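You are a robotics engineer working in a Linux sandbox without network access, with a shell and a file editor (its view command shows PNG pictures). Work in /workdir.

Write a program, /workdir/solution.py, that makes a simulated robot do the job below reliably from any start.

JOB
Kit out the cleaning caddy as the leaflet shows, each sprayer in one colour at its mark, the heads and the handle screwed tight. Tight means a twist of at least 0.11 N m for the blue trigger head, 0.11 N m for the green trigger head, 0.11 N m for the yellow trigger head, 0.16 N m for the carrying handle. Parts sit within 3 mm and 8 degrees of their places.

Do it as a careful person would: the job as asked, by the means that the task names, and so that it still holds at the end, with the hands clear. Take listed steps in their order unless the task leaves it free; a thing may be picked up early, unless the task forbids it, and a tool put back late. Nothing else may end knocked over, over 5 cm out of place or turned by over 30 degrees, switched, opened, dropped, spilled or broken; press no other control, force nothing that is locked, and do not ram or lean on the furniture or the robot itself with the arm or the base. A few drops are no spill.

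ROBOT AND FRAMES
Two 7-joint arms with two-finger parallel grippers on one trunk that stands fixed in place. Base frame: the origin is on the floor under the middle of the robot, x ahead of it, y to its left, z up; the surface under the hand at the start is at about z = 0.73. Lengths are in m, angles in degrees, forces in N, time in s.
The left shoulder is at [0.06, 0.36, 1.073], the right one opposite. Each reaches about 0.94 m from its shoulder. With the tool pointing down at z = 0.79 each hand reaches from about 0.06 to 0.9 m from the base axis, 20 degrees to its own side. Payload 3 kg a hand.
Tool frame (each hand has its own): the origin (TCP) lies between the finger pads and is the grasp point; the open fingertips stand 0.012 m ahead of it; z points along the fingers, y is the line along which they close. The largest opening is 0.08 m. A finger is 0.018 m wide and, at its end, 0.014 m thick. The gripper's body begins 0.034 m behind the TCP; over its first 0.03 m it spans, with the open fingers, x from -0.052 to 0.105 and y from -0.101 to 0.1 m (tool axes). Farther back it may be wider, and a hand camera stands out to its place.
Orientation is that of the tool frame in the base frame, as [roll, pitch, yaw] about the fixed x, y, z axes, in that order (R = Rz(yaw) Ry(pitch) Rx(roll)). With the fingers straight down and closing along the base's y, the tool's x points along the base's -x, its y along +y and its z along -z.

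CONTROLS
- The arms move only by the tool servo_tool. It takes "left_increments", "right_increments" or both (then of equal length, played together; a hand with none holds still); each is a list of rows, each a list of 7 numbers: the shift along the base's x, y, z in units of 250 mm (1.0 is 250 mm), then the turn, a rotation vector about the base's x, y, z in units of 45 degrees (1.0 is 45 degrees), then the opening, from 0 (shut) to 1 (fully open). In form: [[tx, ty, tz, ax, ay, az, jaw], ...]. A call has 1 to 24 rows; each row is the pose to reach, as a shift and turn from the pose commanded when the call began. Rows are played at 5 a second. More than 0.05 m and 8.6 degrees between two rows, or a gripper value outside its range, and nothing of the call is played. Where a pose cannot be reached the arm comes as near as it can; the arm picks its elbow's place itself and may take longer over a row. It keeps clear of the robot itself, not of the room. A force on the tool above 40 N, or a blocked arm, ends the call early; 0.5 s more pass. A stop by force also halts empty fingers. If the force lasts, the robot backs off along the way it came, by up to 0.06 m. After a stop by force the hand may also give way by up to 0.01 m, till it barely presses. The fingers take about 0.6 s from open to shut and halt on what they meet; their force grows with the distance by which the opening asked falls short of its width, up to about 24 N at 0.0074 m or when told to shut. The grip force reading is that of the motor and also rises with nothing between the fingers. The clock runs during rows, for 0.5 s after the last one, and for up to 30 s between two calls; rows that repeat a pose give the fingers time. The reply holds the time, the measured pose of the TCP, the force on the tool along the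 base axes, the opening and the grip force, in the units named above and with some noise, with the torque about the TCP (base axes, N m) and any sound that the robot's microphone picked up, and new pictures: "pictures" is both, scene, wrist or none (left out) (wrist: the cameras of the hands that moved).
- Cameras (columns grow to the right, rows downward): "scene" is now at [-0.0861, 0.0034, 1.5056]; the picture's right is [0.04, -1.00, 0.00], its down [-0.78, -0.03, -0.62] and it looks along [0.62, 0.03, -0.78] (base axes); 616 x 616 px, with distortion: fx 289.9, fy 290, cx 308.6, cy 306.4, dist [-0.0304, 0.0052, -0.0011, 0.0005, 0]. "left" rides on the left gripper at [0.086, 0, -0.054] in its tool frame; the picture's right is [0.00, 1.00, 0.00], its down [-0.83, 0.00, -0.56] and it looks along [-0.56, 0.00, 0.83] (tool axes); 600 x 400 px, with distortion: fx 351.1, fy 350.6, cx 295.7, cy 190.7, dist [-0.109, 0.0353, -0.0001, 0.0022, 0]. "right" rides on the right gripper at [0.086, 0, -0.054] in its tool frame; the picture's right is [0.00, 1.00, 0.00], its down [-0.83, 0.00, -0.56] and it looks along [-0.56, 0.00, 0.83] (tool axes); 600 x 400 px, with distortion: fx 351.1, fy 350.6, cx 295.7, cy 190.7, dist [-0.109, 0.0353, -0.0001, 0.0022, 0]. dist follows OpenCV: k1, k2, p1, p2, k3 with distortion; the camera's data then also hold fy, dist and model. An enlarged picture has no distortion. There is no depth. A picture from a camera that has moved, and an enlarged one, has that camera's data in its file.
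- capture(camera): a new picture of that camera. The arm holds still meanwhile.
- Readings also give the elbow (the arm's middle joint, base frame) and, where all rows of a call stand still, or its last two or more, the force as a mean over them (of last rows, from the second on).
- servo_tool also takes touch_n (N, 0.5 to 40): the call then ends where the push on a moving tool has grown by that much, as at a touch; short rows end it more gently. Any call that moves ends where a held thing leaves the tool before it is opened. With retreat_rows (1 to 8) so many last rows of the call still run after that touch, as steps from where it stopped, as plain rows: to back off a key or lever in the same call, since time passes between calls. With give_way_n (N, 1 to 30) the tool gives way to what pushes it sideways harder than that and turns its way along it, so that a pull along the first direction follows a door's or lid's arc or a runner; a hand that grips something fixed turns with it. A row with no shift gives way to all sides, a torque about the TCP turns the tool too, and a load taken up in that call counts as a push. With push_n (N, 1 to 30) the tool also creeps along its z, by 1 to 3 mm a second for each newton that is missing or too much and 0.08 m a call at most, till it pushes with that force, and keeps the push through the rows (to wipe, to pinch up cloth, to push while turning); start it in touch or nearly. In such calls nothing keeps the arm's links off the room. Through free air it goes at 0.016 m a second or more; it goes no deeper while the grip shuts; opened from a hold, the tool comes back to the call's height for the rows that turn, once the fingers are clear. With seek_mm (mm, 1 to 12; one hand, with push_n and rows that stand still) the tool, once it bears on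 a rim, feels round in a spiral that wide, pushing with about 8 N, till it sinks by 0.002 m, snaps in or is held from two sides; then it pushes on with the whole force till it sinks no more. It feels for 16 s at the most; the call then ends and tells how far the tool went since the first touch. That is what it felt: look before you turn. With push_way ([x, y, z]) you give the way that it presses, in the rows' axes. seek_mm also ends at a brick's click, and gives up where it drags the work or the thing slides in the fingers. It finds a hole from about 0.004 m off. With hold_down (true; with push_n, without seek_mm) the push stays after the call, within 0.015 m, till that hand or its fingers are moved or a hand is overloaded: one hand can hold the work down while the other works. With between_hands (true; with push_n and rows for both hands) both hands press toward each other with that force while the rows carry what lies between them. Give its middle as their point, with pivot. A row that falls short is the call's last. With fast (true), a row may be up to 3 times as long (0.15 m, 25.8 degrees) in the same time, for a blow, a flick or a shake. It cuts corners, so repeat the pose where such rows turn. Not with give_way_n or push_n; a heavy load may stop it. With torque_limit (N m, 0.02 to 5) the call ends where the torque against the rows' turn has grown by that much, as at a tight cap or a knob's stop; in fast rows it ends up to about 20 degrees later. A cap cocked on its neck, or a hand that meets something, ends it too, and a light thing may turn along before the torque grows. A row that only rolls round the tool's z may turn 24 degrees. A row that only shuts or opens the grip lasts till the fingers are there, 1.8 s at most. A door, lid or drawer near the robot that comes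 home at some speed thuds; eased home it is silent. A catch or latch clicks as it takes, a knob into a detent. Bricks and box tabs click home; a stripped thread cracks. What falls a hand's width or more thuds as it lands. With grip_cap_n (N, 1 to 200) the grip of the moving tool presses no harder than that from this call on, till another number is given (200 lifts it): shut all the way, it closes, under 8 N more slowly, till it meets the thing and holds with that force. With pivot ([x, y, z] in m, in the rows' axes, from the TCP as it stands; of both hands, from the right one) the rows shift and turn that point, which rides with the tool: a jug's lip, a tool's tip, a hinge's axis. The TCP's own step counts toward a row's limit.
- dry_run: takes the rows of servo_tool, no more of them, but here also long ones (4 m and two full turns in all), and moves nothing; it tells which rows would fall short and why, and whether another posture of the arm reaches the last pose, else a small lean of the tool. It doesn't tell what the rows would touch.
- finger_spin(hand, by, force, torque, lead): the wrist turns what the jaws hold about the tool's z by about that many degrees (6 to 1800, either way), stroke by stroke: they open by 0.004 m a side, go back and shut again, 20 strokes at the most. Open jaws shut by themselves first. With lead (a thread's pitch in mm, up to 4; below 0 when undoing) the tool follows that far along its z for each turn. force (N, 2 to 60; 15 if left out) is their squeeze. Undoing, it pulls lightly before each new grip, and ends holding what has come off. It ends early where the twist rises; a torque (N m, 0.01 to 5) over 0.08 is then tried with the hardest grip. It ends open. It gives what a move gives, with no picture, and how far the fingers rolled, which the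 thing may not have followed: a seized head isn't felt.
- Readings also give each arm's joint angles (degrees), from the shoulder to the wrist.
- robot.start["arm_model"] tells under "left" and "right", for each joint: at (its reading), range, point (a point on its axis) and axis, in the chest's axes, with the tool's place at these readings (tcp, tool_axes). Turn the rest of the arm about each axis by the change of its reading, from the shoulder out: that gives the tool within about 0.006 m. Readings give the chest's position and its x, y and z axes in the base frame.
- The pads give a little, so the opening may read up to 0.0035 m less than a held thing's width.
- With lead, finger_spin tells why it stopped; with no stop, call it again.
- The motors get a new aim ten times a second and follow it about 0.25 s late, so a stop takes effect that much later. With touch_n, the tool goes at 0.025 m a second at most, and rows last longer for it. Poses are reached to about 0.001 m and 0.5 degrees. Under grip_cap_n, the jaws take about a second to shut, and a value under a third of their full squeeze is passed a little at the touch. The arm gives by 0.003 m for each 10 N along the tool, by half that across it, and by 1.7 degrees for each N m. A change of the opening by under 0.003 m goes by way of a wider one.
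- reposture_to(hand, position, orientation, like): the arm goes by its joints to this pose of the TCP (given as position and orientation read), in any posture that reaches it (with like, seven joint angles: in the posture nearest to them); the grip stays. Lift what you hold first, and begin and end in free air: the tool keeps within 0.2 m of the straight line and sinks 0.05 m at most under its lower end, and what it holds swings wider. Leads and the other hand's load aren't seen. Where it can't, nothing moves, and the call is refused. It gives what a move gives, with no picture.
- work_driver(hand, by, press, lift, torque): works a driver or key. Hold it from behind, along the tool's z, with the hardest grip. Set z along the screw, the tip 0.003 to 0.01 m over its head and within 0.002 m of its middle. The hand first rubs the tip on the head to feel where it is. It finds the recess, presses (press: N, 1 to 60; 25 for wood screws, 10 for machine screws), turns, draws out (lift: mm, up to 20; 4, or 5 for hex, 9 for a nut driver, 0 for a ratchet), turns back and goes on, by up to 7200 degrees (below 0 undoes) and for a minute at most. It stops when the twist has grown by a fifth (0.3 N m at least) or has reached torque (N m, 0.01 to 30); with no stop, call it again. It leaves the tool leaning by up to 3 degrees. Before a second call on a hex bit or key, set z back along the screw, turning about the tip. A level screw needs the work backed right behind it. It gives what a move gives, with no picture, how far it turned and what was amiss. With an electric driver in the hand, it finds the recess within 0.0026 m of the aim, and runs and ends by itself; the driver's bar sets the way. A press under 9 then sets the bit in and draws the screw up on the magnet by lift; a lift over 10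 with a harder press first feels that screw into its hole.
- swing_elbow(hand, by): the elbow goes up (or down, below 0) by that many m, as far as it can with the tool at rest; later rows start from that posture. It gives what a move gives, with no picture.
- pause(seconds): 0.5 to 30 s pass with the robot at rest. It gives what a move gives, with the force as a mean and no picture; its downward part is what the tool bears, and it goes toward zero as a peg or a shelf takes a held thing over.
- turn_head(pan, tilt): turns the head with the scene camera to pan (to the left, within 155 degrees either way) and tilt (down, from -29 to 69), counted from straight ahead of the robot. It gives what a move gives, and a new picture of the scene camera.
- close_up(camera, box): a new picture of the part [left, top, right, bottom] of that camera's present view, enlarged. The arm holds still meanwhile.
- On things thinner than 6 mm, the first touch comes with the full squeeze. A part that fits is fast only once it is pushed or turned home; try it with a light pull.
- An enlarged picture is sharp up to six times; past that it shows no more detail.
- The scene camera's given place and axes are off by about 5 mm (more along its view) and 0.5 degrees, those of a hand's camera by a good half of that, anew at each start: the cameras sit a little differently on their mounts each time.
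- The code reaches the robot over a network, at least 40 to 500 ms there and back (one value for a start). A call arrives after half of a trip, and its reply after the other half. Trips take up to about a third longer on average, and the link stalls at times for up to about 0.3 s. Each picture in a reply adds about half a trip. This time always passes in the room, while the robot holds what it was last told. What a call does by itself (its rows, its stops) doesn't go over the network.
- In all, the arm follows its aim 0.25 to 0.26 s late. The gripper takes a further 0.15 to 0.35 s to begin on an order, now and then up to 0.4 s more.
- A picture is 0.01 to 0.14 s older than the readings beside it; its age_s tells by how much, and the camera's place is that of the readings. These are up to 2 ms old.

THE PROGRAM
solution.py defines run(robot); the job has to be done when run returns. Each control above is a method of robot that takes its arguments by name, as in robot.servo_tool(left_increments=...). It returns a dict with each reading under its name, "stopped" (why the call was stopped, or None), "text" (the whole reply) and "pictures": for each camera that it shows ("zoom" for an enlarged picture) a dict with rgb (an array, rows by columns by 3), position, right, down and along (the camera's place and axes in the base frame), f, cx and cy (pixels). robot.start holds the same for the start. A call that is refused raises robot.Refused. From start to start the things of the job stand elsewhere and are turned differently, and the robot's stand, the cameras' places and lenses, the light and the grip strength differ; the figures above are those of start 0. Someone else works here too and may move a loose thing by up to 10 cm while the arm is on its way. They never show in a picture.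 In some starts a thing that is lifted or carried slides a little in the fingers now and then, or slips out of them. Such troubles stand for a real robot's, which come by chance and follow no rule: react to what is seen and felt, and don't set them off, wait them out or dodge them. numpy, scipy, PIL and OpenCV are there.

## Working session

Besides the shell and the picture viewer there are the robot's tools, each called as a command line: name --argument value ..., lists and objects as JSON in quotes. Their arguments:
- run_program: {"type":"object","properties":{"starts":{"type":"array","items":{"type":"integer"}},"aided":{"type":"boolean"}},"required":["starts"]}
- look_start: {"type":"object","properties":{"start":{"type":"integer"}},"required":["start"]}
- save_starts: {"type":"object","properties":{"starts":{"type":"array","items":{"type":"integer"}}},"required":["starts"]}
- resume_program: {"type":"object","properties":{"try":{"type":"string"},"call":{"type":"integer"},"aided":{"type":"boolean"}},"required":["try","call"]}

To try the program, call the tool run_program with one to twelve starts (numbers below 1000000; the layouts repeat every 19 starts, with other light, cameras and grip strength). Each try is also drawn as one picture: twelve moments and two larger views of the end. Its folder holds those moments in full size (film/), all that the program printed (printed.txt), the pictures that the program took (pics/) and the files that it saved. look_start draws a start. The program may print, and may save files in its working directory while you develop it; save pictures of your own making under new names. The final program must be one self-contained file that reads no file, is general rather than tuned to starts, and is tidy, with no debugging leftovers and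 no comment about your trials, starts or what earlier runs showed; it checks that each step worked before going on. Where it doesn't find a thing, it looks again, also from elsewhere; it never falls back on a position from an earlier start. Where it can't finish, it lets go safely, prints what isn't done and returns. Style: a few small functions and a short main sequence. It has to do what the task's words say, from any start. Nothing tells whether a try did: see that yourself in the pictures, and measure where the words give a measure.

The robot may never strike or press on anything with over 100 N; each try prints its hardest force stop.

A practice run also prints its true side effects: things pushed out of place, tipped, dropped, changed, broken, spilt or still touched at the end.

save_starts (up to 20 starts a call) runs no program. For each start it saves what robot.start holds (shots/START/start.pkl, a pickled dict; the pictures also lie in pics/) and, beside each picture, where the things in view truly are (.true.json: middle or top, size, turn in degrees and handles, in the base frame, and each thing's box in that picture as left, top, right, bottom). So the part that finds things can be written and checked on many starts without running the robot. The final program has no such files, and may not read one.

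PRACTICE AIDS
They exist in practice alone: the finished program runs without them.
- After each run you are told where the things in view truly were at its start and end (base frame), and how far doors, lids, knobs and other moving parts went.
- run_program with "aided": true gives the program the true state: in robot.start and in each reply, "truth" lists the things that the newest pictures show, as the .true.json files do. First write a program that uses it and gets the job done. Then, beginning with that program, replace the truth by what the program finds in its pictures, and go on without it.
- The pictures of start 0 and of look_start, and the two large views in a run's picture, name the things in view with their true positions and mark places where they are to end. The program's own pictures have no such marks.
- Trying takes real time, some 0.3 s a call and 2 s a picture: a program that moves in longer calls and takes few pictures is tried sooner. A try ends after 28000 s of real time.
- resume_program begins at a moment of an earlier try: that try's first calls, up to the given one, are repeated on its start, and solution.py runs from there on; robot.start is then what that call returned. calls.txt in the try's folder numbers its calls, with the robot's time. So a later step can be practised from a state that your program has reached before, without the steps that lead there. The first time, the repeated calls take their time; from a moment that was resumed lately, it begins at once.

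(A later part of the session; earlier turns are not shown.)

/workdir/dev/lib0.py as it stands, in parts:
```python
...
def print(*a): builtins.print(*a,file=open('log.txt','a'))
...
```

```bash
cd /workdir && ls -la . dev runs shots | head -120 && cat dev/lib0.py && cat dev/vis0.py && nproc && free -g
```

```text
.:
total 36
drwxr-xr-x  7 agent agent 4096 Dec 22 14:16 .
drwxr-xr-x 22 root  root  4096 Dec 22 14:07 ..
drwxr-xr-x  2 agent agent 4096 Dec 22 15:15 dev
drwxr-xr-x  2 agent agent 4096 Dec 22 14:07 pics
drwxr-xr-x 15 agent agent 4096 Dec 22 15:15 runs
drwxr-xr-x 28 agent agent 4096 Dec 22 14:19 shots
-rw-r--r--  1 agent agent 6614 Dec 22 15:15 solution.py
drwxr-xr-x  3 agent agent 4096 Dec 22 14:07 start0

dev:
total 10288
drwxr-xr-x 2 agent agent    4096 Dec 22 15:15 .
drwxr-xr-x 7 agent agent    4096 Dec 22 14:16 ..
-rw-r--r-- 1 agent agent  777126 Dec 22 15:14 a.png
-rw-r--r-- 1 agent agent 1991458 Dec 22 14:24 b.png
-rw-r--r-- 1 agent agent    1905 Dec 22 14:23 ba.py
-rw-r--r-- 1 agent agent     184 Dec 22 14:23 calL0.npy
-rw-r--r-- 1 agent agent    1819 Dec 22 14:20 e1.py
-rw-r--r-- 1 agent agent    1931 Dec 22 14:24 e2.py
-rw-r--r-- 1 agent agent    1348 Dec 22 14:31 e3.py
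-rw-r--r-- 1 agent agent    2184 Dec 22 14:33 e4.py
-rw-r--r-- 1 agent agent    1585 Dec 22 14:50 e5.py
-rw-r--r-- 1 agent agent    3450 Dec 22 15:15 e6.py
-rw-r--r-- 1 agent agent    3164 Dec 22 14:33 lib0.py
-rw-r--r-- 1 agent agent 2555075 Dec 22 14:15 m0.png
-rw-r--r-- 1 agent agent 2556305 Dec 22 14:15 m1.png
-rw-r--r-- 1 agent agent    1208 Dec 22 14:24 m1.py
-rw-r--r-- 1 agent agent 2577616 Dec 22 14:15 m2.png
-rw-r--r-- 1 agent agent     438 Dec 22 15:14 m2.py
-rw-r--r-- 1 agent agent     482 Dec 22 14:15 mont.py
-rw-r--r-- 1 agent agent     749 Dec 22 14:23 sheet.py
-rw-r--r-- 1 agent agent    2399 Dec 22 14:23 vis0.py

runs:
total 60
drwxr-xr-x 15 agent agent 4096 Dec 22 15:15 .
drwxr-xr-x  7 agent agent 4096 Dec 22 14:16 ..
drwxr-xr-x  4 agent agent 4096 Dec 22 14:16 002_start0
drwxr-xr-x  4 agent agent 4096 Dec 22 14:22 004_start0
drwxr-xr-x  4 agent agent 4096 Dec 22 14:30 005_start0
drwxr-xr-x  4 agent agent 4096 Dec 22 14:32 006_start0
drwxr-xr-x  4 agent agent 4096 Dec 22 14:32 006_start19
drwxr-xr-x  4 agent agent 4096 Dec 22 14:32 006_start38
drwxr-xr-x  4 agent agent 4096 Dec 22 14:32 006_start57
drwxr-xr-x  4 agent agent 4096 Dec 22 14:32 006_start76
drwxr-xr-x  4 agent agent 4096 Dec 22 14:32 006_start95
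drwxr-xr-x  4 agent agent 4096 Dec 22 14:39 007_start0
drwxr-xr-x  4 agent agent 4096 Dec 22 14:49 008_start0
drwxr-xr-x  4 agent agent 4096 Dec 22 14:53 009_start0
drwxr-xr-x  4 agent agent 4096 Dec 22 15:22 010_start0

shots:
total 112
drwxr-xr-x 28 agent agent 4096 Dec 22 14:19 .
drwxr-xr-x  7 agent agent 4096 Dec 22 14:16 ..
drwxr-xr-x  3 agent agent 4096 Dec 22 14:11 0
drwxr-xr-x  3 agent agent 4096 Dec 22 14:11 1
drwxr-xr-x  3 agent agent 4096 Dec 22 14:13 10
drwxr-xr-x  3 agent agent 4096 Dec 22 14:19 1000
drwxr-xr-x  3 agent agent 4096 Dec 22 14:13 11
drwxr-xr-x  3 agent agent 4096 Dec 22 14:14 12
drwxr-xr-x  3 agent agent 4096 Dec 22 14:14 13
drwxr-xr-x  3 agent agent 4096 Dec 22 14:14 14
drwxr-xr-x  3 agent agent 4096 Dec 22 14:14 15
drwxr-xr-x  3 agent agent 4096 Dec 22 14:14 16
drwxr-xr-x  3 agent agent 4096 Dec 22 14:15 17
drwxr-xr-x  3 agent agent 4096 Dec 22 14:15 18
drwxr-xr-x  3 agent agent 4096 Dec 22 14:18 19
drwxr-xr-x  3 agent agent 4096 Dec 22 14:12 2
drwxr-xr-x  3 agent agent 4096 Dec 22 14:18 20
drwxr-xr-x  3 agent agent 4096 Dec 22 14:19 21
drwxr-xr-x  3 agent agent 4096 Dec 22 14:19 22
drwxr-xr-x  3 agent agent 4096 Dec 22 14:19 29
drwxr-xr-x  3 agent agent 4096 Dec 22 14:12 3
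drwxr-xr-x  3 agent agent 4096 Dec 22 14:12 4
drwxr-xr-x  3 agent agent 4096 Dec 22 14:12 5
drwxr-xr-x  3 agent agent 4096 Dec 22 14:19 5003
drwxr-xr-x  3 agent agent 4096 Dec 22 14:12 6
drwxr-xr-x  3 agent agent 4096 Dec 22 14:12 7
drwxr-xr-x  3 agent agent 4096 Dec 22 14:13 8
drwxr-xr-x  3 agent agent 4096 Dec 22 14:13 9
import numpy as np, cv2, pickle, time, builtins
def print(*a): builtins.print(*a,file=open('log.txt','a'))
from scipy.spatial.transform import Rotation as Rot
DOWN=np.diag([-1.,1,-1])
def Rz(a): return Rot.from_euler('z',a,degrees=True).as_matrix()
def tool(yaw,tilt=(0,0)):
    return Rot.from_rotvec([tilt[0],tilt[1],0],degrees=True).as_matrix()@Rz(yaw)@DOWN
class Arm:
    def __init__(s,robot,side,last):
        s.robot,s.side,s.last=robot,side,last; s.jaw=1.0; s.cp=s.p; s.cR=s.R
    def get(s,k): return s.last[s.side+'_'+k]
    @property
    def p(s): return np.array(s.get('position'))
    @property
    def R(s): return Rot.from_euler('xyz',s.get('orientation'),degrees=True).as_matrix()
    def call(s,name,**k):
        r=getattr(s.robot,name)(**k)
        s.last.update({a:b for a,b in r.items()})
        return r
    def move(s,p=None,R=None,jaw=None,step=0.04,turn=8,rv=None,hold=0,**k):
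        d=np.zeros(3) if p is None else np.array(p,float)-s.cp
        if rv is None:
            rv=np.zeros(3) if R is None else Rot.from_matrix(R@s.cR.T).as_rotvec(degrees=True)
        rv=np.array(rv,float)
        if jaw is not None: s.jaw=jaw
        n=int(max(1,np.ceil(np.linalg.norm(d)/step),np.ceil(np.linalg.norm(rv)/turn)))
        parts=int(np.ceil((n+hold)/24)); m=int(np.ceil(n/parts))
        for j in range(parts):
            rows=[[*(d/parts*(i+1)/m/0.25),*(rv/parts*(i+1)/m/45),s.jaw] for i in range(m)]
            if j==parts-1: rows+=[rows[-1]]*hold
            r=s.call('servo_tool',**{s.side+'_increments':[[float(x) for x in q] for q in rows]},**{'pictures':'none',**k})
            s.cp=s.cp+d/parts; s.cR=Rot.from_rotvec(rv/parts,degrees=True).as_matrix()@s.cR
            a=1 if (r['stopped'] or 'push_n' in k or 'give_way_n' in k or np.linalg.norm(s.cp-s.p)>0.005) else 0.25
            s.cp=s.cp+a*(s.p-s.cp); s.cR=Rot.from_rotvec(a*Rot.from_matrix(s.R@s.cR.T).as_rotvec()).as_matrix()@s.cR
            if r['stopped']: print('STOP',r['stopped']); break
        return r
    def show(s,tag=''):
        print(tag,s.side,'t',s.last['clock'],'p',s.get('position'),'o',s.get('orientation'),'F',s.get('force'),'T',s.get('ft_torque'),'open',s.get('opening'),'gf',s.get('grasp_force'))
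    def extra(s,r):
        t=[l for l in r['text'].split('\n') if not l.startswith(('left','right','chest','head','clock','stopped in','stops so'))]
        if t: print('   >>',t)
CAM=np.array([0.086,0,-0.054]); ALONG=np.array([-0.5615,0,0.8275])
def view_pose(target,R,dist):
    return np.array(target)-R@(CAM+ALONG*dist)
def setup(robot):
    last=dict(robot.start)
    return Arm(robot,'left',last),Arm(robot,'right',last)
def truth(robot_or_reply,name):
    t=robot_or_reply['truth']
    return [x for x in t if name in x['name']]
SHOTS=[]
def snap(arm,tag,zoom=None,cam=None):
    cam=cam or arm.side
    if zoom is None: r=arm.call('capture',camera=cam); p=r['pictures'][cam]
    else: r=arm.call('close_up',camera=cam,box=zoom); p=r['pictures']['zoom']
    p=dict(p); p['tag']=tag; p['cam']=cam; p['tcp']=arm.p; p['R']=arm.R; p['truth']=r.get('truth')
    SHOTS.append(p); pickle.dump(p,open(f'shot{len(SHOTS):03d}.pkl','wb'))
    return p
import numpy as np, cv2, pickle
from scipy.spatial.transform import Rotation as Rot
from scipy.optimize import least_squares
from scipy.ndimage import map_coordinates
def load(run,i): return pickle.load(open(f'/workdir/runs/{run}/shot{i:03d}.pkl','rb'))
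def camof(p,cal=None):
    A=np.array([p['right'],p['down'],p['along']]).T
    A=Rot.from_matrix(A).as_matrix()
    o=np.array(p['position'],float)
    if cal is not None:
        o=o+A@cal[:3]; A=A@Rot.from_rotvec(cal[3:6]).as_matrix()
    return o,A
def proj(p,X,cal=None):
    o,A=camof(p,cal); q=(np.asarray(X)-o)@A
    x,y=q[...,0]/q[...,2],q[...,1]/q[...,2]
    if cal is not None and len(cal)>6: x=x*(1+cal[6]); y=y*(1+cal[6])
    if 'dist' in p:
        k1,k2,p1,p2,k3=p['dist']; r=x*x+y*y; g=1+k1*r+k2*r*r
        x,y=x*g+2*p1*x*y+p2*(r+2*x*x),y*g+p1*(r+2*y*y)+2*p2*x*y
    return np.stack([p['f']*x+p['cx'],p.get('fy',p['f'])*y+p['cy']],-1)
def rect(p,o,ex,ey,xr,yr,s=4,cal=None,grid=10):
    xs=np.arange(xr[0]*s,xr[1]*s)/s; ys=np.arange(yr[1]*s,yr[0]*s,-1)/s
    X=np.array(o)+xs[None,:,None]*np.array(ex)/1000+ys[:,None,None]*np.array(ey)/1000
    uv=proj(p,X,cal).astype(np.float32)
    im=cv2.remap(p['rgb'],uv[...,0],uv[...,1],cv2.INTER_CUBIC)[...,::-1].copy()
    ov=im.copy()
    if grid:
      for x in range(int(np.ceil(xr[0]/grid))*grid,xr[1],grid):
        u=int((x-xr[0])*s); cv2.line(ov,(u,0),(u,im.shape[0]),(255,255,0),1); cv2.putText(im,str(x),(u-8,12),0,0.35,(0,0,255),1); cv2.putText(ov,str(x),(u-8,12),0,0.35,(0,0,255),1)
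      for y in range(int(np.ceil(yr[0]/grid))*grid,yr[1],grid):
        v=int((yr[1]-y)*s); cv2.line(ov,(0,v),(im.shape[1],v),(255,255,0),1); cv2.putText(im,str(y),(0,v+4),0,0.35,(0,0,255),1);cv2.putText(ov,str(y),(0,v+4),0,0.35,(0,0,255),1)
    return cv2.addWeighted(im,0.7,ov,0.3,0)
def edges(p,uv,n,reach):
    t=np.arange(-reach-1,reach+1.01,0.5)
    S=uv[:,None]+t[None,:,None]*n[:,None]
    im=cv2.GaussianBlur(p['rgb'].astype(np.float32),(0,0),0.7)
    prof=np.stack([map_coordinates(im[...,c],[S[...,1],S[...,0]],order=1,mode='nearest') for c in range(3)],-1)
    g=np.linalg.norm(prof[:,2:]-prof[:,:-2],axis=-1); t=t[1:-1]
    k=np.clip(g.argmax(1),1,len(t)-2); i=np.arange(len(g))
    a,b,c=g[i,k-1],g[i,k],g[i,k+1]
    d=t[k]+0.25*np.clip((a-c)/np.minimum(a-2*b+c,-1e-6),-2,2)
    h,w=p['rgb'].shape[:2]
    ok=(uv[:,0]>3)&(uv[:,0]<w-3)&(uv[:,1]>3)&(uv[:,1]<h-3)
    return d,b*ok
2
               total        used        free      shared  buff/cache   available
Mem:               3           0           3           0           0           3
Swap:              0           0           0
```

View /workdir/start0/pics/000_scene.png

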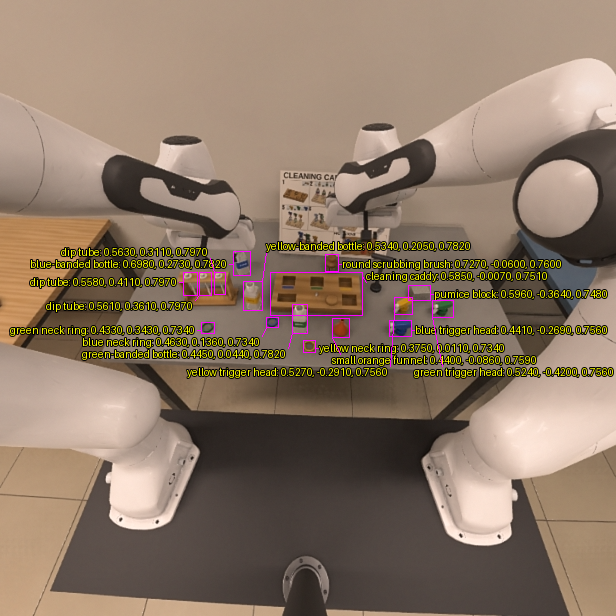

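```bash
cd /workdir && ls runs/002_start0/pics runs/004_start0 runs/010_start0 runs/009_start0| head -150; cat dev/sheet.py; cat dev/e6.py; cat dev/ba.py; python3 -c "
import scipy, cv2, numpy; print(scipy.__version__, cv2.__version__, numpy.__version__)"
```

```text
runs/002_start0/pics:
000_left.json
000_left.png
000_right.json
000_right.png
000_scene.json
000_scene.png
001_left.json
001_left.png
001_right.json
001_right.png
001_scene.json
001_scene.png
002_zoom.json
002_zoom.png
003_zoom.json
003_zoom.png
004_zoom.json
004_zoom.png
005_zoom.json
005_zoom.png
006_zoom.json
006_zoom.png
007_zoom.json
007_zoom.png
008_zoom.json
008_zoom.png
009_zoom.json
009_zoom.png
010_zoom.json
010_zoom.png

runs/004_start0:
calls.txt
film
film.png
pics
printed.txt
shot001.pkl
shot002.pkl
shot003.pkl
shot004.pkl
shot005.pkl
shot006.pkl
shot007.pkl
shot008.pkl
shot009.pkl
shot010.pkl
shot011.pkl
shot012.pkl
shot013.pkl
shot014.pkl
shot015.pkl
shot016.pkl
shot017.pkl
shot018.pkl
shot019.pkl
shot020.pkl
shot021.pkl
shot022.pkl
shot023.pkl
shot024.pkl
shot025.pkl
shot026.pkl
shot027.pkl
shot028.pkl
shot029.pkl
solution.py

runs/009_start0:
calls.txt
film
film.png
log.txt
pics
printed.txt
shot001.pkl
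solution.py

runs/010_start0:
calls.txt
film
film.png
log.txt
pics
printed.txt
shot001.pkl
shot002.pkl
shot003.pkl
shot004.pkl
shot005.pkl
shot006.pkl
shot007.pkl
shot008.pkl
solution.py
import sys,pickle,cv2,numpy as np,glob
def sheet(ims,cols,out,w=600):
    ims=[cv2.resize(i,(w,int(i.shape[0]*w/i.shape[1]))) if i.shape[1]!=w else i for i in ims]
    h=max(i.shape[0] for i in ims)
    ims=[np.pad(i,((0,h-i.shape[0]),(0,0),(0,0))) for i in ims]
    while len(ims)%cols: ims.append(np.zeros_like(ims[0]))
    cv2.imwrite(out,np.vstack([np.hstack(ims[i:i+cols]) for i in range(0,len(ims),cols)]))
if __name__=='__main__':
    run=sys.argv[1]; ids=eval(sys.argv[2]); ims=[]
    for i in ids:
        p=pickle.load(open(f'{run}/shot{i:03d}.pkl','rb')); im=p['rgb'][...,::-1].copy()
        cv2.putText(im,f"{i} {p['tag']}",(5,20),0,0.6,(0,0,255),2); ims.append(im)
    sheet(ims,int(sys.argv[3]) if len(sys.argv)>3 else 3,'dev/a.png')
CAD=np.array([0.5849,-0.0069,0.73]); CYAW=-90.5
def cad(x,y,z): return CAD+Rz(CYAW)@np.array([x,y,z])/1000
def play(A,poses,**k):
    rows=[[*((np.array(p)-A.cp)/0.25),*(np.array(rv)/45),j] for p,rv,j in poses]
    r=A.call('servo_tool',**{A.side+'_increments':[[float(x) for x in q] for q in rows]},pictures='none',**k)
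    A.cp=np.array(poses[-1][0]); A.cR=Rot.from_rotvec(poses[-1][1],degrees=True).as_matrix()@A.cR; A.jaw=poses[-1][2]
    if r['stopped']: A.cp=A.p; A.cR=A.R; print(r['stopped'])
    if 'push_n' in k: A.cp[2]=A.p[2]-0.0003*A.get('force')[2]
    return r
def yawof(R): return np.degrees(np.arctan2(-R[1,0],-R[0,0]))
def pick(A,p,yaw,w,up=0.97,tag=''):
    Rt=tool(yaw)
    A.move([p[0],p[1],up],Rt,jaw=min(1,(w+0.025)/0.08))
    A.move(p+[0,0,0.02],Rt); A.move(p,Rt,step=0.01);A.show('at')
    r=A.move(jaw=0); A.show('grip'); A.extra(r)
    snap(A,'grip'+tag)
    r=A.move([p[0],p[1],up]); A.show('up'); A.extra(r)
def put(A,p,yaw,w,above=0.03,up=0.97,release=True,tag='',push=8):
    Rt=tool(yaw)
    r=A.move([p[0],p[1],up],Rt); A.extra(r)
    A.move(p+[0,0,above],Rt); A.show('above'); snap(A,'above'+tag)
    r=A.move(p-[0,0,0.002],Rt,step=0.005,touch_n=4); A.show('down'); print('   dz mm',(A.p-p)*1000)
    if A.p[2]-p[2]>push/1000:
        r=A.move(hold=1,push_n=6,seek_mm=4); A.show('seek'); A.extra(r); print('   dz mm',(A.p-p)*1000)
    if not release: return
    A.move(jaw=min(1,(w+0.018)/0.08)); A.show('open')
    A.move([p[0],p[1],up])
def screw(R,AX,name,lift,lim):
    for k in range(16):
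        r=play(R,[([*AX,R.cp[2]],[0,0,-12*(i+1)],0) for i in range(15)],push_n=4,torque_limit=lim); R.show(f'turn{k}'); R.extra(r)
        z=R.p[2]
        if r['stopped']: break
        j=0.05/0.08
        top=[*AX,z+lift]
        r=play(R,[(R.cp,[0,0,0],j),(top,[0,0,0],j)]+[(top,[0,0,22.5*(i+1)],j) for i in range(8)])
        r=R.move([*AX,z],tool(yawof(R.cR)),step=0.01,touch_n=5)
        if r['stopped']: raise SystemExit
        R.move(jaw=0); R.show('regrip')
    for j in range(6):
        r=R.move(rv=[0,0,-2],hold=2); R.show(f'fine{j}'); R.extra(r)
        if R.get('ft_torque')[2]>0.3: break
    R.move(jaw=0.6); R.move(R.cp+[0,0,0.05])
    r=R.call('capture',camera='scene'); print([(x['name'],x['centre'],x['yaw'],x['tilt'],x['foot_top_z'],x['size']) for x in truth(r,name)+truth(r,'caddy')+truth(r,'handle')])
def run(robot):
    L,R=setup(robot)
    T={x['name']:x for x in robot.start['truth']}
    tubes=truth(robot.start,'tube')
    R.move([0.45,-0.35,1.05])
    c='yellow'; t=T[c+'-banded bottle']; y=(t['yaw']+45)%90-45
    pick(L,np.array([*t['centre'][:2],0.73+0.095]),y,0.027)
    put(L,cad(100,40,8+95),-0.5,0.027,0.03,push=3)
    t=tubes[2]
    pick(L,np.array([*t['centre'][:2],0.73+0.108+0.014]),0,0.012,1.0)
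    put(L,cad(100,40,8+106+14),0,0.012,0.01,1.0,push=3)
    L.move([0.45,0.2,1.0],tool(-90))
    t=T['yellow trigger head']; a=np.radians(t['yaw'])
    p=np.array([*(np.array(t['centre'][:2])+0.0085*np.array([np.cos(a),np.sin(a)])),0.73+0.044])
    pick(R,p,t['yaw']+180,0.02)
    R.move(rv=[0,0,90]); 
    put(R,cad(100,40,8+104+44-9),t['yaw']+270,0.02,0.02,release=False,push=4)
    screw(R,cad(100,40,0)[:2],'yellow',0.028,0.12)
    R.move(R.cp+[0,0,0.08]); R.move(R=tool(60))
    pick(R,np.array([0.625,-0.2175,0.878]),70.5,0.018,1.06)
    R.move(rv=[0,0,60])
    put(R,cad(0,-25,30+148+5),130,0.018,0.02,1.06,release=False,push=5)
    screw(R,cad(0,-25,0)[:2],'handle',0.028,0.12)
import sys; sys.path.insert(0,'/workdir/dev')
from vis0 import *
np.set_printoptions(precision=2,suppress=True,linewidth=160)
P=[load('004_start0',i) for i in range(1,15)]
rects=np.array([[-100,40,46,46],[0,40,46,46],[100,40,46,46],[-100,7.5,40,10],[0,7.5,40,10],[100,7.5,40,10],[-100,-40,62,37],[110,-40,49,49]],float)
def model(rects):
    X=[];T=[]
    for cx,cy,w,h in list(rects)+[[0,0,300,160]]:
        for s in np.linspace(-.38,.38,8):
            for sg in(-.5,.5):
                X+= [[cx+s*w,cy+sg*h,0],[cx+sg*w,cy+s*h,0]]; T+=[[1,0,0],[0,1,0]]
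    return np.array(X)/1000,np.array(T,float)
def world(v,free):
    X,T=model(rects+(v[11:].reshape(-1,4) if free else 0))
    R=Rot.from_euler('z',-90+v[3],degrees=True).as_matrix()
    return X@R.T+[0.585,-0.007,0.76]+v[:3]/1000,T@R.T
cal=lambda v:np.r_[v[4:7]/1000,np.radians(v[7:10]),v[10]/100]
v=np.zeros(11+32)
for it,(reach,free) in enumerate([(8,0),(4,0),(3,0),(3,1),(2,1)]):
    obs=[]
    X,T=world(v,free)
    for p in P:
        uv=proj(p,X,cal(v)); t=proj(p,X+T*1e-3,cal(v))-uv; t/=np.linalg.norm(t,axis=1)[:,None]; n=t[:,::-1]*[1,-1]
        d,g=edges(p,uv,n,reach); obs.append((uv+n*d[:,None],n,g>8))
    def res(u,split=False):
        X,_=world(u,free)
        r=[((proj(p,X,cal(u))-o)*n).sum(1)[k] for p,(o,n,k) in zip(P,obs)]
        return r if split else np.concatenate(r+[u[11:]*0.01])
    s=least_squares(res,v,loss='cauchy',f_scale=0.4); v=s.x
    print(v[:11],np.array([np.median(abs(r)) for r in res(v,True)]))
print(rects+v[11:].reshape(-1,4))
J=s.jac; print(np.sqrt(np.diag(np.linalg.inv(J.T@J)))[:11]*0.3)
np.save('/workdir/dev/calL0.npy',cal(v))
for p,(o,n,k) in zip(P,obs):
    def r1(w):
        u=v.copy(); u[:4]+=w[:4]
        X,_=world(u,1); return ((proj(p,X,cal(u))-o)*n).sum(1)[k]
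    s=least_squares(r1,np.zeros(4),loss='cauchy',f_scale=0.4)
    print(s.x,np.median(abs(s.fun)).round(2),p['age_s'],p['tcp'])
1.16.1 4.12.0 2.3.5
```

```bash
cd /workdir && python3 dev/sheet.py runs/004_start0 "[15,16,17,18,19,20,21,22,23,24,25,26]" 3
```

```text
(no output)
```

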